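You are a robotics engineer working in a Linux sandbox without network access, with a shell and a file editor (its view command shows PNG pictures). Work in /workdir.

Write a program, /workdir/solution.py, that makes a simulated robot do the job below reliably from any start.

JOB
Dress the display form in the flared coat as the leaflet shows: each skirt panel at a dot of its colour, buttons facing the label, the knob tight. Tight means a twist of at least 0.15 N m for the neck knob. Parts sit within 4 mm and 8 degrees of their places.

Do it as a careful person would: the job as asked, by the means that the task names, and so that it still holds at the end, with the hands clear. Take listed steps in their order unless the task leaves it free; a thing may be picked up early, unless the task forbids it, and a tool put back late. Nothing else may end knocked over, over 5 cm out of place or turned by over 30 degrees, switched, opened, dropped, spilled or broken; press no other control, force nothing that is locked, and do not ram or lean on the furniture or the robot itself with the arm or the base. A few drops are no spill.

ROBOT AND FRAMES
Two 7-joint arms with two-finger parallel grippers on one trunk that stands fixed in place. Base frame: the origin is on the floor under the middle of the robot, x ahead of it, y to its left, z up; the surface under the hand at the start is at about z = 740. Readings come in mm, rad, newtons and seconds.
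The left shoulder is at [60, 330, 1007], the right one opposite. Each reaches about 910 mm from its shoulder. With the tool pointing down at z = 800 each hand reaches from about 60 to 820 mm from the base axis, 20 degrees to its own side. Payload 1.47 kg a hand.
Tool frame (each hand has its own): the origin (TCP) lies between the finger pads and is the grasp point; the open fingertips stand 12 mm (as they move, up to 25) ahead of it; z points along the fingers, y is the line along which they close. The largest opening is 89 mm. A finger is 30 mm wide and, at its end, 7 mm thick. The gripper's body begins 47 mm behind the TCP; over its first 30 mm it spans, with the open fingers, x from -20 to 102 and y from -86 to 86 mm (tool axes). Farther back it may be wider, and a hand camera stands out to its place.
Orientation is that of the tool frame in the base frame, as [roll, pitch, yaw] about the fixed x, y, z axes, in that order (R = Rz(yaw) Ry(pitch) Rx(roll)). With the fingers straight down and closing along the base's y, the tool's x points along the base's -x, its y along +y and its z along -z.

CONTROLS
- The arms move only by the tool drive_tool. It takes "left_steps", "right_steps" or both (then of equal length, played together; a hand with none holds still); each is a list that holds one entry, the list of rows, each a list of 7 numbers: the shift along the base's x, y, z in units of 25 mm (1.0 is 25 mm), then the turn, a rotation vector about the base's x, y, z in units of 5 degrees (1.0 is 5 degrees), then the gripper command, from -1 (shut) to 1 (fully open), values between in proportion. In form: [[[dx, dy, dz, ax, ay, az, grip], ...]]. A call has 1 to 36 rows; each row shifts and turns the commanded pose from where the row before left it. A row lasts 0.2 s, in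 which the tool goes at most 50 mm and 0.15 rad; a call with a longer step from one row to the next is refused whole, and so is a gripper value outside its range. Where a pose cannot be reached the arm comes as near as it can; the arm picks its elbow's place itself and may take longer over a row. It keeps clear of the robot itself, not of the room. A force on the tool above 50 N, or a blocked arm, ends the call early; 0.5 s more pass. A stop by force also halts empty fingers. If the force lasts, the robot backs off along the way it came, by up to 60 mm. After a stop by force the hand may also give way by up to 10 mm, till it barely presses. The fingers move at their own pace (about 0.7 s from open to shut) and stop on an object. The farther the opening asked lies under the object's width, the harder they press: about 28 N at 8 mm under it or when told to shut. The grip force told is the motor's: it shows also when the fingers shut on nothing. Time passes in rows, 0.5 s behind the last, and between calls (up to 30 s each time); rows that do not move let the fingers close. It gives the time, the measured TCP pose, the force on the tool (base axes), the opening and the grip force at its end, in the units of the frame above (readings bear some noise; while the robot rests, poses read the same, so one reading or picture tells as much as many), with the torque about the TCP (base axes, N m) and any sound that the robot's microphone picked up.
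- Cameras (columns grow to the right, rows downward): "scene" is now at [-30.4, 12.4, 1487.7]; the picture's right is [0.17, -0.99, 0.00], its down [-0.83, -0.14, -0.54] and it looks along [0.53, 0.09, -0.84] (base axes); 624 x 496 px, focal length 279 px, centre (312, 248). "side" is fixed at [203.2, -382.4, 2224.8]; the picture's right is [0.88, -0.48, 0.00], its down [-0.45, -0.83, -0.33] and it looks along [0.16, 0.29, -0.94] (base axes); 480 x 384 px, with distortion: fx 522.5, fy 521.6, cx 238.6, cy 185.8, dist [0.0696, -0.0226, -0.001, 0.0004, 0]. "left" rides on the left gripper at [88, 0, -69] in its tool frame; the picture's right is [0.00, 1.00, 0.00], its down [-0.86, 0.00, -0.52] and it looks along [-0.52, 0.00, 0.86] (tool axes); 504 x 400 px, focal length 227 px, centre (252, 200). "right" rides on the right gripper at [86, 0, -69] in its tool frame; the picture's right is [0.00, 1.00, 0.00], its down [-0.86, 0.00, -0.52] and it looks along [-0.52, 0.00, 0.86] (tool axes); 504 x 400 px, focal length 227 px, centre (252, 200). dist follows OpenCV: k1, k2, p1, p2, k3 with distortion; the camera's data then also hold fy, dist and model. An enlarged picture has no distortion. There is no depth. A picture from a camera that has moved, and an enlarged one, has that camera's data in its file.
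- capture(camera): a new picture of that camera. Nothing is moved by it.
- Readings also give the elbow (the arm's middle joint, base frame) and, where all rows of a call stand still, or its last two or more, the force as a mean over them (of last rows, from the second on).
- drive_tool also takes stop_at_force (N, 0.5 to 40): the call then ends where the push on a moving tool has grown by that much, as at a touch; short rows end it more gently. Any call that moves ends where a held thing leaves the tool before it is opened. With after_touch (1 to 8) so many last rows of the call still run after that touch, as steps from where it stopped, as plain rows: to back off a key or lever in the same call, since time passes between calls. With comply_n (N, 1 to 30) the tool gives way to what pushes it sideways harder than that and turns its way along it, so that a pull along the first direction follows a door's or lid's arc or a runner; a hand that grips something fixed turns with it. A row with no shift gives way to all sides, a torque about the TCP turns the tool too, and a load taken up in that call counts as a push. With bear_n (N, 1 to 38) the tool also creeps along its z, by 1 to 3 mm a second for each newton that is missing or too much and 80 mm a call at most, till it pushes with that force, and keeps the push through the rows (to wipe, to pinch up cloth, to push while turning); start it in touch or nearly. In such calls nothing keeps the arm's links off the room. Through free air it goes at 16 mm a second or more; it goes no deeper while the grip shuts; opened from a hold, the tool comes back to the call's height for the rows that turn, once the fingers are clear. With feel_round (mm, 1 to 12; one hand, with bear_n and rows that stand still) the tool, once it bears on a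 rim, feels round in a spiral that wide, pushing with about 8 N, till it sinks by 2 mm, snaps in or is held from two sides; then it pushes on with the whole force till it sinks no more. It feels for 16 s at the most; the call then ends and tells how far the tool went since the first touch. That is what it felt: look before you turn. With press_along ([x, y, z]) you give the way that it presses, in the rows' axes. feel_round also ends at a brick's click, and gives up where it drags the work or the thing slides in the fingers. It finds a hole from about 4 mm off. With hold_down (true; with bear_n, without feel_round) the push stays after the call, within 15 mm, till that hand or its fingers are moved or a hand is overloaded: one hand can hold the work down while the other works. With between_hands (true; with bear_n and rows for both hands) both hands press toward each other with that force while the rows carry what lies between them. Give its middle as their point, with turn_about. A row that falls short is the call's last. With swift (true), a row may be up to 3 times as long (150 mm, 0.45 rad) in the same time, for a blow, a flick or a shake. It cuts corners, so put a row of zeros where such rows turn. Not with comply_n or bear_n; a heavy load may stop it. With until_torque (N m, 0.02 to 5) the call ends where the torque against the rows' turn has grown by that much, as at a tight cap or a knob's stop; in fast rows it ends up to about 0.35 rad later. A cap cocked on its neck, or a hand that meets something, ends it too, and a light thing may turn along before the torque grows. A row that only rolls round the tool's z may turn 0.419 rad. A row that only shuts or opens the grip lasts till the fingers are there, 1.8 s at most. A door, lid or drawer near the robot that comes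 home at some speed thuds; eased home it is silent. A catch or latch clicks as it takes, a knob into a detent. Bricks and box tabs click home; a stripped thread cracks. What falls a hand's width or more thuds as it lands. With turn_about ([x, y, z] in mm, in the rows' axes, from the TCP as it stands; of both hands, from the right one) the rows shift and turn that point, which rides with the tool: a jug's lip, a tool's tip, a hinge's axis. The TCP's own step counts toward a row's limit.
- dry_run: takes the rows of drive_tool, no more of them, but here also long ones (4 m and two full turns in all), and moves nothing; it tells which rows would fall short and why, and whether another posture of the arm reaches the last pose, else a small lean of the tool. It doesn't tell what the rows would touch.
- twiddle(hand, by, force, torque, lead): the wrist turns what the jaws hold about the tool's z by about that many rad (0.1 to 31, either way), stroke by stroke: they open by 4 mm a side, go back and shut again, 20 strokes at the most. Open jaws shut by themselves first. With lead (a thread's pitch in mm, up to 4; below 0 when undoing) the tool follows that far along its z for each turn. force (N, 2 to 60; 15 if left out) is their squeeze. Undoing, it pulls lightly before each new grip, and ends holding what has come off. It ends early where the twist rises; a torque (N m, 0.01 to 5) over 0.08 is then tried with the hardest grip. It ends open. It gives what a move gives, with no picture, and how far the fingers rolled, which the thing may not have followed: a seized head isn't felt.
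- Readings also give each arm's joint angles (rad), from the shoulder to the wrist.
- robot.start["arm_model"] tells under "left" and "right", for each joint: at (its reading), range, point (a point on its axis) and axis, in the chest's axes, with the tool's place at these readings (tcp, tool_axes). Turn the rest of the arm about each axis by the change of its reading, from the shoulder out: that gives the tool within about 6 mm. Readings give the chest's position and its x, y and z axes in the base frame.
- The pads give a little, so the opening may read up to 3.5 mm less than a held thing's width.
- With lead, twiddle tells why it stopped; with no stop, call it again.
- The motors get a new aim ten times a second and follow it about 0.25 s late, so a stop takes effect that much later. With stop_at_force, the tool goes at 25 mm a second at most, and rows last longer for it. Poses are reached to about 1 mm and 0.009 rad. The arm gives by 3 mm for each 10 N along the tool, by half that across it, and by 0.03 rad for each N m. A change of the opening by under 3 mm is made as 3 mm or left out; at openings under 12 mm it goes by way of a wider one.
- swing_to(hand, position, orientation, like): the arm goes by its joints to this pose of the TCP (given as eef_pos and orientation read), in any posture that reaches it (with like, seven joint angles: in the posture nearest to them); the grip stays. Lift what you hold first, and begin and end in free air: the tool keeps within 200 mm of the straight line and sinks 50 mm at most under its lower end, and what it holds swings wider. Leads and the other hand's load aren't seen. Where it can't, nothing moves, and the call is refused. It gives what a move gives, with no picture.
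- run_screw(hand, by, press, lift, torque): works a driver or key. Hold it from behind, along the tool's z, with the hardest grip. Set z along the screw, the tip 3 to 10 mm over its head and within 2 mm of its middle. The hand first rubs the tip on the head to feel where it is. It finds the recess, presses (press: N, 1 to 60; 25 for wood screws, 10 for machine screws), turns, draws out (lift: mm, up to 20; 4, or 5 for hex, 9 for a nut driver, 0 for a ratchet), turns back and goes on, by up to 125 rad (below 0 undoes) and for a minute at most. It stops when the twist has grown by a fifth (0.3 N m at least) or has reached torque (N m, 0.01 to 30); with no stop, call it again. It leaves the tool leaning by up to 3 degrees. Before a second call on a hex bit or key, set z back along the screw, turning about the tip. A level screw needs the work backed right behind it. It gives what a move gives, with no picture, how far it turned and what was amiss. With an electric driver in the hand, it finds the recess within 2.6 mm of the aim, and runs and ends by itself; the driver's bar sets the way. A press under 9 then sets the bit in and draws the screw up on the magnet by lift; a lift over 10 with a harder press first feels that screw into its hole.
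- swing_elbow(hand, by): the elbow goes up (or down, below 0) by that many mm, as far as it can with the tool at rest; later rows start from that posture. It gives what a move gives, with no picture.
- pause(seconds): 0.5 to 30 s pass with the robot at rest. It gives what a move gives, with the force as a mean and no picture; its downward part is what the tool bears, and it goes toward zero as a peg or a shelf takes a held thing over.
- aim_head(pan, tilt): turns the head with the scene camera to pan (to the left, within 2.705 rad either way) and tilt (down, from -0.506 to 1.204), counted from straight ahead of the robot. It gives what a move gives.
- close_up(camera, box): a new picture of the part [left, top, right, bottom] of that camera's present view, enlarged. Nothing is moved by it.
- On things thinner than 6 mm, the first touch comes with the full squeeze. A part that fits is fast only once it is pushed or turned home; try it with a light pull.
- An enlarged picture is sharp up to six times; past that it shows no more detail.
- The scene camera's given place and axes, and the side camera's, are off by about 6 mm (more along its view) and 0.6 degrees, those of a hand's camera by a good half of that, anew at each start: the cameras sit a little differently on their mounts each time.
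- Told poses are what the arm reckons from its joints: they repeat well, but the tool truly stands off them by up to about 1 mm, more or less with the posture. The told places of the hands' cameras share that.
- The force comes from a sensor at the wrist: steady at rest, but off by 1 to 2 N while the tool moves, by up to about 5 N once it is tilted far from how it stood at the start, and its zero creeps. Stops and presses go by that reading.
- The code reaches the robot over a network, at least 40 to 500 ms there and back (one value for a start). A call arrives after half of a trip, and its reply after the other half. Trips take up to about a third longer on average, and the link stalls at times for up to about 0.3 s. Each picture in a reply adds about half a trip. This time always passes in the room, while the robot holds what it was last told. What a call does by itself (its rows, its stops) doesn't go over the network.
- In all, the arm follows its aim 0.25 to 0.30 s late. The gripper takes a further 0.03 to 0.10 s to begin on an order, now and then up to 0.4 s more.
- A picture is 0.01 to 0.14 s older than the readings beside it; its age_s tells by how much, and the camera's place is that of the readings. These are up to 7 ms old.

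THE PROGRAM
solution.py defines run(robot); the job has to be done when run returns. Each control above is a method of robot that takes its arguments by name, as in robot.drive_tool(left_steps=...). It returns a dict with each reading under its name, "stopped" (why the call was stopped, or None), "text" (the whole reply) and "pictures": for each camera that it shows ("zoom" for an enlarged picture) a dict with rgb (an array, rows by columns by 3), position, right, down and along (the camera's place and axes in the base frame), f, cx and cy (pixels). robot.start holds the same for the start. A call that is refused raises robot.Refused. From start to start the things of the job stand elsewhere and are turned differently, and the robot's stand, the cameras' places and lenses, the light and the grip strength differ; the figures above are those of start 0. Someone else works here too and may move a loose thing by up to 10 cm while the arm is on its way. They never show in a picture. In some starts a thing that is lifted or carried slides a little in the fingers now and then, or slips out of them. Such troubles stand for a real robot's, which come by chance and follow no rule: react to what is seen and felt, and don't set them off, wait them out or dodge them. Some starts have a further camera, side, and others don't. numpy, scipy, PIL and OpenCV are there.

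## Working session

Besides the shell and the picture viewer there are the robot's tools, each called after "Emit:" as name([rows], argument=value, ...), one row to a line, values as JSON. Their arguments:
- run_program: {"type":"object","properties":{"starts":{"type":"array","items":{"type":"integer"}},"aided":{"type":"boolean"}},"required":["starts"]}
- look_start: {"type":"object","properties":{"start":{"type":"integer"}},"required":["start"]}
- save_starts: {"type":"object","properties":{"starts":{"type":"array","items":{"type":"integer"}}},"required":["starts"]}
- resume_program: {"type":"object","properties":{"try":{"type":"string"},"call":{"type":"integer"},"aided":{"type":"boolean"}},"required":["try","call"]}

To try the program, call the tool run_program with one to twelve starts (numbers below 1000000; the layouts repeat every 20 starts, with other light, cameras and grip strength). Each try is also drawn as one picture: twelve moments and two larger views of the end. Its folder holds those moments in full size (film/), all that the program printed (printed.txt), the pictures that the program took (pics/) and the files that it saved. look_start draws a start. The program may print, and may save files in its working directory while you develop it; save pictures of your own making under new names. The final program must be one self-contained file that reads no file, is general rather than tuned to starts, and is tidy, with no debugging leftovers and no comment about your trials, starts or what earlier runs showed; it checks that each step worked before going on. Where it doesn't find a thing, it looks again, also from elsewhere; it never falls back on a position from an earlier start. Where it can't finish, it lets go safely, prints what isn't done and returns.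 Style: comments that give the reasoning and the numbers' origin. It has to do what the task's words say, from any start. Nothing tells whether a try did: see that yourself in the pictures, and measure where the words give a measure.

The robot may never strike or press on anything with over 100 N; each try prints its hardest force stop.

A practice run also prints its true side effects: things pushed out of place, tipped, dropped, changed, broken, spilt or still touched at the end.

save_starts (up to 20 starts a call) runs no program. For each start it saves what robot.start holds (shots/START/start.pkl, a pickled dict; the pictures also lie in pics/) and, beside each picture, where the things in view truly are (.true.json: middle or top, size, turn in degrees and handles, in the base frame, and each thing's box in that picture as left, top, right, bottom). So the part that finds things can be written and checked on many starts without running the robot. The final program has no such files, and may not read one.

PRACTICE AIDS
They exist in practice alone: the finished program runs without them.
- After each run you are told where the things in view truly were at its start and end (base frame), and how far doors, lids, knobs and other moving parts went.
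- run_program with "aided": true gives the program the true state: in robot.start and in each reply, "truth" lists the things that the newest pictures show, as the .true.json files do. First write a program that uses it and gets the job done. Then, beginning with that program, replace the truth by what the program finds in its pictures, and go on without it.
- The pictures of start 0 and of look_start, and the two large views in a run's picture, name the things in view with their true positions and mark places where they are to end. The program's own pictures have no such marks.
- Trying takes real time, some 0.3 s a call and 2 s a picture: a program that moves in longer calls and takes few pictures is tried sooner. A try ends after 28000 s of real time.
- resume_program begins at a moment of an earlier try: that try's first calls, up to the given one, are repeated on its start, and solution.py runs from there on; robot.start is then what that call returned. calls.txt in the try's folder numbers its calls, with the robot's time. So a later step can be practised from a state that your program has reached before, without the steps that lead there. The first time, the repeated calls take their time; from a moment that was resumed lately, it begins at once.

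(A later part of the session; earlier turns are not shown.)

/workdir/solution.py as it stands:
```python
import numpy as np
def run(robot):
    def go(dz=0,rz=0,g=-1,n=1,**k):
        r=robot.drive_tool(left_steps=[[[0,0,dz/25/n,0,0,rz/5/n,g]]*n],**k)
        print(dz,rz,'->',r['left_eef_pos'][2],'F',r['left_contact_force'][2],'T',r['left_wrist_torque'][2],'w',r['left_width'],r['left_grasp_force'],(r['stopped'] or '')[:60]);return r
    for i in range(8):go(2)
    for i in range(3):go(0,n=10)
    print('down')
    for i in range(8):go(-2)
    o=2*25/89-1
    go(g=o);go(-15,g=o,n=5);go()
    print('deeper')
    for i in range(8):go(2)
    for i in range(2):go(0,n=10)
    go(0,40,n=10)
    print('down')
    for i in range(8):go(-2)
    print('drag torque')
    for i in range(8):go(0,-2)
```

```bash
cd /workdir; ls; ls src dev; wc -l src/*; cat /tmp/s1.txt | tail -30; cat dev/mk.sh
```

```text
__pycache__
dev
pics
runs
shots
solution.py
src
start0
dev:
__pycache__
armov.py
ba0.pkl
ba0.py
base.py
bench_survey.py
dbg.py
det.py
ed.py
explore.py
fitform.py
fitparts.py
fitparts2.py
fitrings.py
fitsleeve.py
k0.py
kin.py
mk.sh
mont.py
off.py
r.py
rec.py
replay.py
show.py
sim.py
simall.py
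t1.py
t10.py
t2.py
t3.py
t4.py
t5.py
t6.py
t7.py
t8.py
t9.py
tools.py
upto.py

src:
a_geometry.py
b_vision.py
c_parts.py
d_arm.py
e_world.py
f_plan.py
g_job.py
h_job.py
    86 src/a_geometry.py
   406 src/b_vision.py
   152 src/c_parts.py
   394 src/d_arm.py
   500 src/e_world.py
   150 src/f_plan.py
   362 src/g_job.py
   299 src/h_job.py
  2349 total
0 [510. 110.] 57 reL0 reL1 reL1 reL1 turn144 reL0 turn-144 crR0 crR0 crL0 crR0 crL10 beR0 boL11 slL2 slL2 coR0 neR0 knR0
1 [660. 160.] 50 reL0 reL0 reL0 turn144 reL0 reL0 turn-144 crR0 crL0 crL1 crR1(5) turn-180 crR13* crR0 turn-180 beR0 boL16 slL6 slL4 coR6 neR6 knR2* knL0
2 [560. 110.] 51 reL0 reL0 reL0 turn144 reL0 reL0 turn-144 crR0 crR0 crL0 crR0 turn-72 crR0 turn72 beR0 boL0 slL2 slL3 coL0 neL0 knR0* knL0
3 [610.  60.] 60 reL0 reL0 reL9 turn144 reL0 reL0 turn-144 crR0 crR0 crR0 crL0 turn-72 crR0 turn72 beR0 boL5* boR1 slL2 slL4 coR2 neR2 knR0* knL0
4 [610.  10.] 41 turn0 reL0 reL0 reR1 turn144 reL0 reL0 turn-144 crR0 crR0 crR0 crL1 turn-72 crR0 turn72 beR0 boL1 slL2 slL4 coR0 neR0 knR0
5 [510.  60.] 53 reL0 reL0 reL0 reL1 turn108 reL0 turn-108 crL0 crR0 crR0 crL2 turn-72 crR0 turn72 beR0 boL0 slL2 slL3 coR0 neR0 knR0
6 [610.  60.] 58 reL0 reL0 reL9 turn144 reL0 reL0 turn-144 crR0 crR0 crR0 crL0 turn-72 crR0 turn72 beR0 boL28* boR1 slL2 slL4 coR2 neR2 knR0* knL0
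7 [460.  60.] 40 reL0 reL0 reL0 reR1 reR0 crL0 crL0 crR0 crR1 turn-72 crR0 turn72 beR0 boL0 slL2 slL2 coR2 neR0 knR0
8 [460. -40.] 46 reL0 reL0 reL0 reL2 reR0 crL0 crR0 crR0 crR1 turn-72 crR0 turn72 beR0 boL0 slL2 slL4 coR0 neR0 knR0
#!/bin/bash
# mk.sh letters tail-file...
cd /workdir; L=$1; shift
: > solution.py
for f in src/*.py; do b=$(basename $f); if [[ $L == *${b:0:1}* ]]; then cat $f >> solution.py; printf '\n\n' >> solution.py; fi; done
cat "$@" >> solution.py
```

```bash
cd /workdir; cat src/a_geometry.py src/c_parts.py src/d_arm.py
```

```text
from collections import namedtuple

import cv2
import numpy as np
from scipy.spatial.transform import Rotation

# Lengths are in mm, angles in rad, and poses are 4 x 4 matrices in the base frame.
X, Y, Z = np.eye(3)
DEG = np.pi / 180
HANDS = ("left", "right")


class Failed(Exception):
    """A step did not work and cannot be made good where it stands."""


def unit(v):
    v = np.asarray(v, float)
    return v / (np.linalg.norm(v, axis=-1, keepdims=True) + 1e-12)


def pose(p=(0, 0, 0), R=None):
    T = np.eye(4)
    T[:3, 3] = p
    if R is not None:
        T[:3, :3] = R
    return T


def spin(rotvec):
    return Rotation.from_rotvec(rotvec).as_matrix()


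def shift(x=0.0, y=0.0, z=0.0):
    return pose((x, y, z))


def turn(axis, angle):
    return pose(R=spin(np.asarray(axis) * angle))


def axes(z, x):
    """The rotation with this z axis whose x axis lies as near to x as it can."""
    z = unit(z)
    x = unit(np.asarray(x, float) - z * np.dot(x, z))
    return np.column_stack([x, np.cross(z, x), z])


def inv(T):
    return pose(-T[:3, :3].T @ T[:3, 3], T[:3, :3].T)


def apply(T, points):
    return np.asarray(points, float) @ T[:3, :3].T + T[:3, 3]


def rotvec(R):
    return Rotation.from_matrix(R[:3, :3]).as_rotvec()


def twist(T):
    return np.r_[T[:3, 3], rotvec(T)]


def gap(A, B):
    """Distance and angle between two poses."""
    d = twist(inv(A) @ B)
    return np.linalg.norm(d[:3]), np.linalg.norm(d[3:])


def between(A, B, t):
    return pose(A[:3, 3] + t * (B[:3, 3] - A[:3, 3]),
                spin(t * rotvec(B[:3, :3] @ A[:3, :3].T)) @ A[:3, :3])


def heading(azimuth, elevation=0.0):
    return np.array([np.cos(azimuth) * np.cos(elevation), np.sin(azimuth) * np.cos(elevation),
                     np.sin(elevation)])


def yaw_of(T):
    return np.arctan2(T[1, 0], T[0, 0])


def wrap(angle):
    return (angle + np.pi) % (2 * np.pi) - np.pi
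# ---------------------------------------------------------------------------------------------
# The kit. All sizes were measured by fitting these shapes to enlarged pictures.
# ---------------------------------------------------------------------------------------------

FLARE = 53 / 125            # the form's cone narrows from 80 to 27 mm over its 125 mm
FACE = 36 * DEG             # and has ten faces
BASE, WAIST, STUD_END = 16.0, 125.0, 255.0


class Kind:
    """A kind of thing. paint gives the colour of points on it, downs the ways that it can lie (what
    points down, in its own axes; first as in the kit), tilts the angles about its y from which it tips
    into that first way, and period the turn about its z after which it looks the same."""

    def __init__(self, name, shape, paint, downs=(-Z,), tilts=(), period=2 * np.pi, bulk=None, pitch=1.5):
        self.name, self.shape, self.period, self.bulk = name, shape, period, bulk or shape
        self.skin = shape.skin(pitch)
        self.colours = paint(*self.skin.T)
        counts = np.bincount(self.colours, minlength=6)[:ANY]
        self.main = counts.argmax()
        self.marks = [RED] if counts[RED] else [BROWN] if counts[BROWN] else [GOLD]
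        self.middle = (self.skin.min(0) + self.skin.max(0)) / 2
        self.radius = np.linalg.norm(self.skin - self.middle, axis=1).max()
        self.hull = self.bulk.skin(self.radius / 4)
        self.rests = [self.resting(down) for down in downs]
        self.tips = [self.resting(spin(tilt * DEG * Y) @ downs[0]) for tilt in tilts]

    def resting(self, down):
        """Its pose on the level z = 0, with its middle over the origin."""
        T = pose(R=axes(-np.array(down, float), X if abs(unit(down)[0]) < 0.99 else Z).T) @ pose(-self.middle)
        return shift(z=-apply(T, self.skin)[:, 2].min()) @ T

    def lying(self, T):
        """The way of lying that is nearest to the pose T."""
        return max(self.rests, key=lambda rest: rest[2, :3] @ T[2, :3])


def form_shape():
    corner = 1 / np.cos(FACE / 2)
    s = Shape().loft(ring(100, -BASE, n=48), ring(100, -2, n=48), ring(98, 0, n=48))
    s.loft(ring(80 * corner, 0, n=10, phase=FACE / 2), ring(27 * corner, WAIST, n=10, phase=FACE / 2))
    s.loft(rectangle(-3.5, 3.5, -6, 6, WAIST), rectangle(-3.5, 3.5, -6, 6, 231), rectangle(-2.3, 2.3, -4.8, 4.8, 236))
    s.loft(ring(2.8, 235.5, n=12), ring(2.8, STUD_END - 1, n=12), ring(1.8, STUD_END, n=12), soft=(1,))
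    for k in range(10):
        pin = 19.5 * heading(k * FACE)
        s.loft(*(ring(r, WAIST + z, at=pin, n=10) for r, z in ((1.5, -0.5), (1.5, 5.7), (0.65, 8))), soft=(1,))
        s.line(ring(4, 0.3, at=dot(k), n=12), Z)
    return s


def dot(face):
    """Each face's dot lies on the base, 8.7 degrees beside the face's middle."""
    return 92.5 * heading(face * FACE + 8.7 * DEG) + 0.3 * Z


def panel_shape():
    """The origin lies under the hole in the tab; x points outward and z up when the panel hangs."""
    def at(z, out):
        return 7.5 - FLARE * z + out

    def half_width(z):
        return 8.36 - 0.1383 * z

    s, hem, tab = Shape(), -120.7, np.array([[-5.6, -4.1, 0], [9.8, -8.36, 0], [9.8, 8.36, 0], [-5.6, 4.1, 0]])
    s.loft(*(rectangle(at(z, 0.23), at(z, 2.33), -half_width(z), half_width(z), z) for z in (0, hem)), soft=(0,))
    s.loft(*(rectangle(at(z, 2.33), at(z, 12), -5.05, 5.05, z) for z in (-12, hem)))
    s.loft(tab, tab + 2 * Z).line(ring(2.25, 2, n=16), Z)
    for z in (-106.6, -102.55, -99.7):      # the borders of the gold hem and stripe
        s.line([(at(z, 12), -5, z), (at(z, 12), 5, z)], (1, 0, FLARE), False)
        for side in (-1, 1):
            s.line([(at(z, 2.33), side * 5, z), (at(z, 2.33), side * half_width(z), z)], (1, 0, FLARE), False)
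    return s


def bodice_shape():
    """The origin lies in the middle of the waist, and x points toward the buttons."""
    rings = [ring(rx, z, ry) for z, rx, ry in (
        (0, 23.05, 26.9), (14, 24.75, 29.5), (28, 26.3, 32.2), (42, 27.55, 35.05), (54, 26.7, 37.25),
        (64, 24.45, 38.55), (74, 19.7, 39.65), (82.8, 13.5, 38.5))]
    s = Shape().loft(*rings, soft=range(1, 8)).loft(ring(11, 82.8), ring(11, 98.8), ring(10, 99.8))
    s.line(rectangle(-3.95, 3.95, -6.45, 6.45, 99.8), Z)
    for side in (-1, 1):
        s.line(rectangle(-4.3, 4.3, side * 30 - 1.6, side * 30 + 1.6, 82.8), Z)
        s.line([(r[0, 0] + 0.2, side * 5.05, r[0, 2]) for r in rings], X, False)
    return s


TUBE = shift(21.9) @ turn(Y, -9.85 * DEG)       # the axis of a sleeve's tube


def sleeve_shape(s=None, T=np.eye(4)):
    """The origin lies under the shoulder plate, at the root of the tab; x points outward."""
    def plate(z, inset):
        corner = ring(2 - inset, z, n=16)[4:9] + [-2.9, 6.85, 0]
        return np.vstack([[22, 8.85 - inset, z], corner, corner[::-1] * [1, -1, 1], [22, inset - 8.85, z]])

    s = (s or Shape()).loft(plate(0, 0.8), plate(1.2, 0), plate(3.3, 0), plate(4.8, 1.2), soft=range(4), T=T)
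    s.loft(ring(8.95, -84.1, n=24), ring(10.75, -4.1, n=24), ring(8.05, 2.7, n=24), soft=(1, 2), T=T @ TUBE)
    s.loft(ring(8.1, -96, n=24), ring(8.9, -84.1, n=24), T=T @ TUBE)
    return s.loft(*(rectangle(-x, x, -y, y, z) for x, y, z in ((1.4, 4, 0), (1.4, 4, -16), (0.4, 2, -20))), T=T)


STAND = (-12, 12, -20, 20, 0, 111.5)
HOOKS = [shift(0, side * 12, 111.7) @ turn(Z, side * np.pi / 2) @ turn(Y, DEG) for side in (-1, 1)]


def leaflet_shape():
    """An A3 card that leans back on a foot, printed with a grid of 4 x 3 pictures."""
    lean = turn(Y, 32 * DEG)
    s = Shape().box(0, 2, -210, 210, 3, 300, T=lean)
    lines = [[(0, -200, z), (0, 200, z)] for z in (9, 96, 183, 270)] + [[(0, y, 96), (0, y, 270)] for y in range(-200, 201, 100)]
    for line in lines:
        s.line(apply(lean, line), -lean[:3, 0], False)
    return s


def ring_shape(profile, bore=None):
    s = Shape().loft(*(ring(r, z) for z, r in profile), soft=range(1, len(profile) - 1))
    return s.line(ring(bore, profile[-1][0]), Z) if bore else s


def ring_paint(colour, bore):
    return lambda x, y, z: np.where(np.hypot(x, y) < bore, ANY, colour)


def panel_kind(name, colour):
    # Rib up, it rests on its hem and the tip of its tab; rib down, it tips to either side.
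    return Kind(name, panel_shape(), lambda x, y, z: np.where(z < -104, GOLD, colour),
                [(-0.882, 0, -0.471), (0.86, 0.35, 0.37), (0.86, -0.35, 0.37)], (-45, -60, -72))


FORM = Kind("form", form_shape(), lambda x, y, z: np.where(z < 0.1, BROWN, np.where(z < WAIST + 0.1, PALE, ANY)),
            period=FACE, pitch=2.5,
            bulk=Shape().loft(ring(101, -BASE, n=20), ring(101, 0, n=20)).box(-3.5, 3.5, -6, 6, WAIST, 236)
            .loft(ring(84.1, 0, n=10, phase=FACE / 2), ring(28.4, WAIST, n=10, phase=FACE / 2))
            .loft(ring(22, WAIST, n=10), ring(22, WAIST + 8, n=10)).box(-3, 3, -3, 3, 236, STUD_END))
PANELS = {RED: panel_kind("red panel", RED), PALE: panel_kind("cream panel", PALE)}
BELT = Kind("belt", ring_shape([(0, 28.9), (8, 28.9), (12, 27.9)]), ring_paint(GOLD, 8), period=0)
BODICE = Kind("bodice", bodice_shape(), lambda x, y, z: np.where(
    z > 83.5, np.where(np.hypot(x, y) < 8, ANY, PALE), np.where((x > 0) & (np.abs(y) < 5) & (z < 82), GOLD, RED)),
    [-Z, (1, 0, -0.04), (-1, 0, -0.04)], pitch=2.0)
SLEEVE = Kind("sleeve", sleeve_shape(), lambda x, y, z: np.where(z < -82, GOLD, np.where((x < 2) & (z < -1), ANY, PALE)),
              [(-0.07, 1, -0.04), (-0.07, -1, -0.04)])
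RACK = Kind("sleeve stand", sleeve_shape(sleeve_shape(Shape().box(*STAND), HOOKS[0]), HOOKS[1]),
            lambda x, y, z: np.where((np.abs(y) < 20.5) & (z < 111.6), BROWN, np.where(z < 29, GOLD, PALE)),
            period=np.pi, bulk=Shape().box(*STAND), pitch=2.0)
COLLAR = Kind("collar", ring_shape([(0, 15.95), (11.8, 15.95)], 12), ring_paint(GOLD, 12), period=0)
DISC = Kind("neck disc", ring_shape([(0, 14.45), (2.5, 15), (6.4, 15), (8.9, 14.45)], 3.5),
            ring_paint(BROWN, 3.5), period=0)
KNOB = Kind("knob", Shape().loft(ring(8.3, 0), ring(10.9, 2.6), ring(12.6, 5.5), ring(12.8, 13), ring(12, 18.1),
                                 ring(6.4, 21.6), soft=(1, 2, 5)).loft(ring(6.4, 21.3, n=16), ring(3, 26.1, n=16)),
            lambda x, y, z: np.where(z > 13, GOLD, ANY), period=0)      # its lower half mirrors the mat
# ---------------------------------------------------------------------------------------------
# The arms: kinematics, clearance and motion
# ---------------------------------------------------------------------------------------------

def block(T, half):
    """An obstacle, given as its distance from points: a box about the pose T."""
    back = inv(T)

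    def distance(points):
        out = np.abs(apply(back, points)) - half
        return np.linalg.norm(np.maximum(out, 0), axis=-1) + np.minimum(out.max(-1), 0)
    return distance


def column(T, r0, r1, height):
    """An obstacle: a cone or cylinder that stands on the pose T."""
    back, slope = inv(T), height / np.hypot(height, r0 - r1)

    def distance(points):
        p = apply(back, points)
        side = (np.hypot(p[..., 0], p[..., 1]) - np.interp(p[..., 2], (0, height), (r0, r1))) * slope
        end = np.maximum(-p[..., 2], p[..., 2] - height)
        return np.hypot(np.maximum(side, 0), np.maximum(end, 0)) + np.minimum(np.maximum(side, end), 0)
    return distance


def clearance(balls, obstacles):
    """The least gap between balls (..., n, 4: centre and radius) and the obstacles."""
    least = np.full(balls.shape[:-2], 500.0)
    for distance in obstacles:
        least = np.minimum(least, (distance(balls[..., :3]) - balls[..., 3]).min(-1))
    return least


def ball_gap(a, b):
    d = np.linalg.norm(a[..., :, None, :3] - b[..., None, :, :3], axis=-1)
    return (d - a[..., :, None, 3] - b[..., None, :, 3]).min((-1, -2))


def carried(balls, R, p):
    centres = np.einsum("...ij,nj->...ni", R, balls[:, :3]) + p[..., None, :]
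    return np.concatenate([centres, np.broadcast_to(balls[:, 3:], centres.shape[:-1] + (1,))], -1)


def placed(balls, T):
    return carried(balls, T[..., :3, :3], T[..., :3, 3])


def about(axis, angle):
    """Rotations about the y (1) or the z (2) axis for an array of angles."""
    i, j = (axis + 1) % 3, (axis + 2) % 3
    R = np.zeros(np.shape(angle) + (3, 3))
    R[..., axis, axis] = 1
    R[..., i, i] = R[..., j, j] = np.cos(angle)
    R[..., j, i], R[..., i, j] = np.sin(angle), -np.sin(angle)
    return R


OPEN = 89.0


def tip(width):
    """How far the fingertips stand ahead of the TCP. They ride on 55 mm cranks, which gives the
    12 mm (open) to 25 mm of the robot's description."""
    return np.sqrt(55.0 ** 2 - (width / 2 - 9.0) ** 2) - 30.0


def hand_balls(width):
    """Balls that cover the gripper and its camera, in the tool's axes, drawn from pictures of it.
    Those at the fingers are small, since the fingers work close to things."""
    end = tip(width)
    out, back = (np.interp(width, (0, 45, OPEN), v) for v in ((42, 60, 76), (44, 51, 66)))     # the knuckles
    balls = [(0, 0, -140, 44), (93, 0, -82, 25), (70, 0, -96, 14), (50, 0, -110, 16), (24, 0, -60, 15), (45, 0, -68, 18)]
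    for s in (-1, 1):
        y = s * width / 2
        balls += [(0, s * 18, -112, 39), (0, s * 26, -86, 30), (0, s * 10, -66, 23), (0, s * 31, -66, 23),
                  (-43, s * 8, -90, 20), (-43, s * 8, -110, 20), (0, s * out, -back, 15),
                  (0, s * (24 + out / 2), -back - 11, 14), (0, y + s * 27, end - 62, 15), (0, y + s * 11, end - 49, 15)]
        balls += [(x, y + s * 9, end - d, 6.5) for x in (-4, 4) for d in (14, 24, 34)]
        balls += [(x, y + s * 3.8, end - d, 3.9) for x in (-11.8, -6, 0, 6, 11.8) for d in (3.8, 10, 18, 27, 37)]
    return np.array(balls, float)


class Arm:
    # The links at zero joint angles, as the arm model in robot.start gives them: shoulder to elbow,
    # elbow to wrist, wrist to TCP. The odd joints turn about z, the even ones about y.
    UPPER, FORE, HAND = np.array([[52.5, 0, 293], [-77.5, 0, 342.5], [-76, 0, 247]])
    FLIP = np.diag([-1.0, -1, 1])
    # Either arm waits out to its side, pointing down, clear of the other's work and of the head's sight.
    REST = np.array([-1.25, -0.2, 0, 1.75, 0, 1.6, 0])
    # Balls that cover the right arm's links, drawn from pictures; the left arm is its mirror image.
    BALLS = [np.array(b, float) for b in (
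        [(0, -30, 100, 80), (0, 0, 170, 62), (25, 0, 235, 60), (52, 0, 293, 62)],
        [(0, -75, 0, 58), (-45, -60, 50, 60), (-77, -20, 110, 58), (-77, 0, 170, 52)],
        [(0, -5, -140, 50), (0, -42, -100, 42), (0, -70, -50, 38), (0, -60, 0, 46)],
        [(0, -5, 0, 48), (0, 18, 0, 44), (-40, 0, 5, 46), (-76, 0, 0, 46), (-76, 0, 35, 46), (-76, 0, 70, 43)])]

    def __init__(self, rig, name):
        self.rig, self.name = rig, name
        model = rig.now["arm_model"][name]
        self.side = 1 if name == "left" else -1
        self.shoulder = np.add(rig.now["chest position"], model["point"][0])
        self.limits = np.array(model["range"]).T
        self.limits[1, 3] = 2.9         # folded farther, the forearm comes too near the arm's own base
< truncated lines 343-347 >
...  # postures that it has failed to reach
        self._links = [Link(np.eye(4))]
        # The camera's mount, as the first picture tells it, good to some mm and 0.4 degrees.
        self.mount = Link(inv(self.tool) @ camera_pose(rig.now["pictures"][name]), (4.0, 0.007))

    def reading(self, what):
        return np.array(self.rig.now[f"{self.name}_{what}"], float)

    @property
    def tool(self):
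        return pose(self.reading("eef_pos"), Rotation.from_euler("xyz", self.reading("orientation")).as_matrix())

    @property
    def links(self):
        """The tool's pose for fits: it truly stands off the told one by about 0.5 mm and 0.1 degree."""
        if max(gap(self._links[0].prior, self.tool) * np.array([1, 200])) > 0.15:
            self._links = [Link(self.tool, (0.5, 0.0015))]
        return self._links

    @property
    def q(self):
        return self.reading("joint angles")

    @property
    def width(self):
        return float(self.reading("width"))

    @property
    def other(self):
        return self.rig.arms["right" if self.name == "left" else "left"]

    # --- kinematics

    def frames(self, q):
        """For postures (..., 7): the axes after each joint, and elbow, wrist, TCP and tool axes."""
        q, R = np.asarray(q) * self.signs, [np.eye(3)]
        for j in range(7):
            R.append(R[-1] @ about(1 if j % 2 else 2, q[..., j]))
        elbow = self.shoulder + R[3] @ self.UPPER
        wrist = elbow + R[4] @ self.FORE
        return R, elbow, wrist, wrist + R[6] @ self.HAND, R[7] @ self.FLIP

    def tool_at(self, q):
        return pose(*self.frames(q)[3:])

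    def postures(self, T, step=0.025):
        """All postures that reach T. The last joint is stepped through its range. That fixes the
        wrist, its distance gives the elbow's angle, and the forearm has to be square to joint 6."""
        q7 = np.arange(*self.limits[:, 6], step)
        R6 = T[:3, :3] @ self.FLIP @ about(2, -q7)
        wrist = T[:3, 3] - R6 @ self.HAND - self.shoulder
        a, b, d = np.linalg.norm(self.UPPER), np.linalg.norm(self.FORE), np.linalg.norm(wrist, axis=1)
        bend = (d * d - a * a - b * b) / (2 * a * b)
        q7, R6, wrist, d, bend = (v[np.abs(bend) < 1] for v in (q7, R6, wrist, d, bend))
        q4 = np.arccos(bend) + np.arctan2(*self.UPPER[::2]) - np.arctan2(*self.FORE[::2])
        line = (about(1, -q4) @ self.UPPER + self.FORE) / d[:, None]
        u, axis6 = unit(wrist), R6[:, :, 1]
        part = np.sum(u * axis6, 1)
        across = unit(axis6 - part[:, None] * u)
        cos = -line[:, 2] * part / (line[:, 0] * np.sqrt(1.000001 - part ** 2))
        found = []
        for way in (1, -1):
            m = cos[:, None] * across + way * np.sqrt(np.clip(1 - cos * cos, 0, 1))[:, None] * np.cross(u, across)
            z4, x4 = line[:, 2:] * u + line[:, :1] * m, line[:, :1] * u - line[:, 2:] * m
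            R4 = np.stack([x4, np.cross(z4, x4), z4], -1)
            R3, M = R4 @ about(1, -q4), np.swapaxes(R4, 1, 2) @ R6
            for s in (1, -1):
                q = self.signs * np.column_stack([
                    np.arctan2(s * R3[:, 1, 2], s * R3[:, 0, 2]), s * np.arccos(np.clip(R3[:, 2, 2], -1, 1)),
                    np.arctan2(s * R3[:, 2, 1], -s * R3[:, 2, 0]), q4, np.arctan2(-M[:, 0, 1], M[:, 1, 1]),
                    np.arctan2(-M[:, 2, 0], M[:, 2, 2]), q7])
                found.append(q[(np.abs(cos) <= 1) & (self.slack(q) > 0.06)])
        return np.concatenate(found)

    def may_reach(self, T):
        """A quick first test: the wrist lies on a circle round the tool's axis, the arm spans 649 mm."""
        p = apply(inv(T), self.shoulder)
        return np.hypot(np.hypot(p[0], p[1]) + self.HAND[0], p[2] + self.HAND[2]) < 649

    def slack(self, q):
        return np.minimum(q - self.limits[0], self.limits[1] - q).min(-1)

    def link_balls(self, q):
        R, elbow, wrist, _, _ = self.frames(q)
        bases = (np.broadcast_to(self.shoulder, elbow.shape), elbow, wrist, wrist)
        return np.concatenate([carried(b * [1, -self.side, 1, 1], R[3 + i], bases[i])
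                               for i, b in enumerate(self.BALLS)], -2)

    def balls(self):
        """The whole arm as it stands."""
        return np.vstack([self.link_balls(self.q), placed(hand_balls(self.width), self.tool)])

    def rough_balls(self, q):
        """The links and four balls for the hand: enough to keep the robot clear of itself."""
        hand = np.array([(0, 0, -110, 58), (88, 0, -69, 24), (0, 48, -35, 52), (0, -48, -35, 52)], float)
        _, _, _, p, R = self.frames(q)
        return np.concatenate([self.link_balls(q), carried(hand, R, p)], -2)

    def room_for_links(self, q, obstacles, other):
        """The least gap between the links and the room, or within the robot, for postures (n, 7), with the
        other arm in the posture other. The robot's own guard keeps the two arms' balls 85 mm apart."""
        balls = self.rough_balls(q)
        trunk = [column(pose(self.shoulder - 300 * Z), 75, 90, 370)]
        mast = [column(shift(-45, 0, 700), 55, 55, 900), column(shift(-30, 0, 1400), 130, 130, 250)]
        return np.min([clearance(balls[:, :-4], obstacles), clearance(balls, mast), clearance(balls[:, 8:], trunk) - 25,
                       ball_gap(balls[:, -4:], balls[:, :11]), ball_gap(balls[:, 12:], balls[:, :3]),
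                       ball_gap(balls, self.other.rough_balls(other)) - 85], 0)

    def best_postures(self, T, obstacles, near=None, other=None, count=1):
        """The most comfortable clear postures at T with their costs: far from the joints' limits and
        from singular postures, the elbow up, and not far from the posture near."""
        q = self.postures(T)
        for barred in self.barred:
            q = q[np.abs(q - barred).max(1) > 0.5]
        if not len(q):
            return []
        R, elbow, wrist, p, _ = self.frames(q)
        cost = (12 * np.clip(0.35 - self.slack(q), 0, 1) + 5 * np.clip(0.85 - q[:, 3], 0, 1)
                + np.clip(1150 - elbow[:, 2], 0, 500) / 120 + np.clip(200 - self.side * elbow[:, 1], 0, 500) / 100)
        if near is not None:
            cost += 0.25 * np.abs(q - near).sum(1)
        order = np.argsort(cost)
        order = np.r_[order[:24:2], order[24::max(1, len(q) // 30)]]
        q, cost = q[order], cost[order]
        joints = np.stack([R[j + 1][order][:, :, 1 if j % 2 else 2] for j in range(7)], 1)
        pivots = np.stack([np.broadcast_to(self.shoulder, (len(q), 3))] * 3
                          + [elbow[order], wrist[order], wrist[order], p[order]], 1)
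        jacobian = np.concatenate([np.cross(joints, T[:3, 3] - pivots) / 300, joints], -1)
        room = self.room_for_links(q, obstacles, self.other.q if other is None else other)
        cost += 25 * np.clip(0.15 - np.linalg.svd(jacobian, compute_uv=False)[:, -1], 0, 1)
        cost += np.clip(45 - room, 0, 45) / 15
        chosen = []
        for i in np.argsort(cost):
            if room[i] > 10 and all(np.abs(q[i] - c).max() > 0.7 for c, _ in chosen) and len(chosen) < count:
                chosen.append((q[i], cost[i]))
        return chosen

    def follow(self, q, path, obstacles, other):
        """The posture in which straight moves from q through these poses end, or None if they can't."""
        for T in path:
            start = self.tool_at(q)
            distance, angle = gap(start, T)
            n = int(max(distance / 50, angle / 0.3)) + 1
            for i in range(1, n + 1):
                options = self.postures(between(start, T, i / n), 0.015)
                if not len(options):
                    return None
                moved = np.linalg.norm(options - q, axis=1)
                q = options[moved.argmin()]
                if moved.min() > 0.75 or self.room_for_links(q[None], obstacles, other)[0] < 6:
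                    return None
        return q

    # --- motion

    def room(self, q, obstacles):
        """The least gap for the whole arm and its load. The robot guards against itself as well, so
        less room is asked for there."""
        _, _, _, p, R = self.frames(q)
        hand = carried(np.vstack([hand_balls(self.width), self.load]), R, p)
        return np.min([clearance(hand, obstacles), clearance(self.link_balls(q), obstacles),
                       self.room_for_links(q, [], self.other.q) + 15], 0)

    def strays(self, *route):
        """How far the TCP leaves the box between the ends of a route of postures. What slips out of the
        hand should fall a short way, and onto the table, so this is kept small."""
        p = self.frames(np.vstack([np.linspace(a, b, 12) for a, b in zip(route, route[1:])]))[3]
        return np.linalg.norm(p - np.clip(p, np.minimum(p[0], p[-1]), np.maximum(p[0], p[-1])), axis=1).max()

    def route(self, goal, obstacles):
        """Postures that lead from here to the goal with 25 mm to spare (14 if need be), except near the
        ends, or None. Postures above the ends, and then some picked at random between them, are joined
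        to those that can be reached from either end."""
        ends, rng = np.array([self.q, goal]), np.random.default_rng(0)
        margins, spare = self.room(ends, obstacles) - 3, 25

        def clear(a, b):
            q = np.linspace(a, b, int(np.abs(b - a) @ [700, 700, 500, 550, 300, 320, 110] / 22) + 3)
            needed = np.minimum((margins + 20 * np.abs(q[:, None] - ends).sum(2)).min(1), spare)
            return all(np.all(self.room(q[k::3], obstacles) >= needed[k::3]) for k in (1, 0, 2))

        trees, best, least = [[[end]] for end in ends], None, np.inf
        if clear(*ends):
            best, least = list(ends), self.strays(*ends)
        above = [self.follow(end, [shift(z=rise) @ self.tool_at(end)], [], self.other.q) for rise in (60, 130, 220) for end in ends]
        anchors = [q for q in above if q is not None] + list(ends)
        for i in range(1000):
            if best and (not len(self.load) or least < 40 + i / 3):
                break
            spare = 25 if i < 200 else 14
            a, b = rng.choice(anchors, 2)
            via = a + rng.uniform(-0.1, 1.1) * (b - a) + rng.normal(size=7) * min(0.1 + i / 600, 1.0)
            if i % 200 < len(anchors) - 2:
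                via = anchors[i % 200]
            elif i % 3 == 2:
                via = trees[i % 2][rng.integers(len(trees[i % 2]))][-1] + 0.3 * rng.normal(size=7)
            if self.slack(via) < 0.06 or via[3] < 0.6 or self.strays(ends[0], via, goal) > least or self.room(via[None], obstacles) < spare:
                continue
            halves = []
            for tree in trees:
                nearest = min(tree, key=lambda way: np.abs(way[-1] - via).sum())
                for way in tree[:1] + [nearest] * (nearest is not tree[0]):
                    if clear(way[-1], via):
                        halves.append(way)
                        tree.append(way + [via])
                        break
            if len(halves) == 2 and self.strays(*(route := halves[0] + [via] + halves[1][::-1])) < least:
                best, least = route, self.strays(*route)
        return best and best[1:]

    def swing(self, goal, obstacles):
        """Goes to a posture along a clear route."""
        if np.abs(goal - self.q).max() < 0.01:
            return
        route = self.route(goal, obstacles)
        if route is None or not all(self._leg(q) for q in route):
            self.barred.append(goal)
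            raise Failed(f"there is no clear way for the {self.name} arm")

    def _leg(self, q, halvings=5):
        """swing_to chooses its own way once the joints' straight way strays or sinks too far, so a leg
        is halved till it stays well inside those bounds, and also where swing_to refuses it."""
        start, T = self.q, self.tool_at(q)
        p = self.frames(np.linspace(start, q, 15))[3]
        strays = np.linalg.norm(p - np.linspace(p[0], p[-1], 15), axis=1).max()
        if strays < 110 and p[:, 2].min() > min(p[0, 2], p[-1, 2]) - 25:
            try:
                reply = self.rig.call("swing_to", hand=self.name, position=T[:3, 3].tolist(), like=q.tolist(),
                                      orientation=Rotation.from_matrix(T[:3, :3]).as_euler("xyz").tolist())
                self.aim = self.tool if reply["stopped"] else T
                if reply["stopped"]:
                    raise Failed(f"the {self.name} arm's swing ended early: {reply['stopped']}")
                return np.abs(self.q - q).max() < 0.7
            except self.rig.robot.Refused:
                if np.abs(q - start).max() < 0.3 or not halvings:       # so short a leg is as good as straight
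                    return self.move(T) and gap(self.tool, T)[0] < 6
        return halvings > 0 and self._leg((start + q) / 2, halvings - 1) and self._leg(q, halvings - 1)

    def drive(self, steps, **options):
        """Plays steps (shift in mm, rotation vector in rad) at the opening last asked for. Tells
        whether they ran to their end."""
        rows = [[*(s[:3] / 25), *(s[3:] / (5 * DEG)), 2 * self.order / OPEN - 1] for s in steps]
        for i in range(0, len(rows), 36):
            if self.rig.call("drive_tool", **{f"{self.name}_steps": [np.array(rows[i:i + 36]).tolist()]}, **options)["stopped"]:
                self.aim = self.tool
                return False
        return True

    def move(self, *path, speed=100.0, trim=False, **options):
        """Straight moves through these poses at about so many mm a second. The robot adds each row to
        its last aim, not to where the tool is; trim makes up for what the tool has lagged behind."""
        here, steps = self.aim, []
        if trim or max(gap(here, self.tool) * np.array([1, 100])) > 2.5:
            here = self.tool
        for T in path:
            step = np.r_[T[:3, 3] - here[:3, 3], rotvec(T[:3, :3] @ here[:3, :3].T)]
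            n = int(max(np.linalg.norm(step[:3]), 200 * np.linalg.norm(step[3:])) / (0.2 * speed)) + 1
            steps += [step / n] * n
            self.aim = pose(self.aim[:3, 3] + step[:3], spin(step[3:]) @ self.aim[:3, :3])
            here = T
        if max(gap(self.aim, here) * np.array([1, 100])) > 2.5:
            self.aim = here
        return self.drive(steps, **options)

    def grip(self, width):
        if width != self.order:
            self.order = float(np.clip(width, 0, OPEN))
            self.drive([np.zeros(6)])
        return self.width


def camera_pose(picture):
    return pose(picture["position"], axes(picture["along"], picture["right"]))


class Rig:
    """The robot with its newest readings."""

    def __init__(self, robot):
        self.robot, self.now = robot, dict(robot.start)
        self.arms = {name: Arm(self, name) for name in HANDS}

    def call(self, control, **arguments):
        reply = getattr(self.robot, control)(**arguments)
        self.now.update(reply)
        return reply
```

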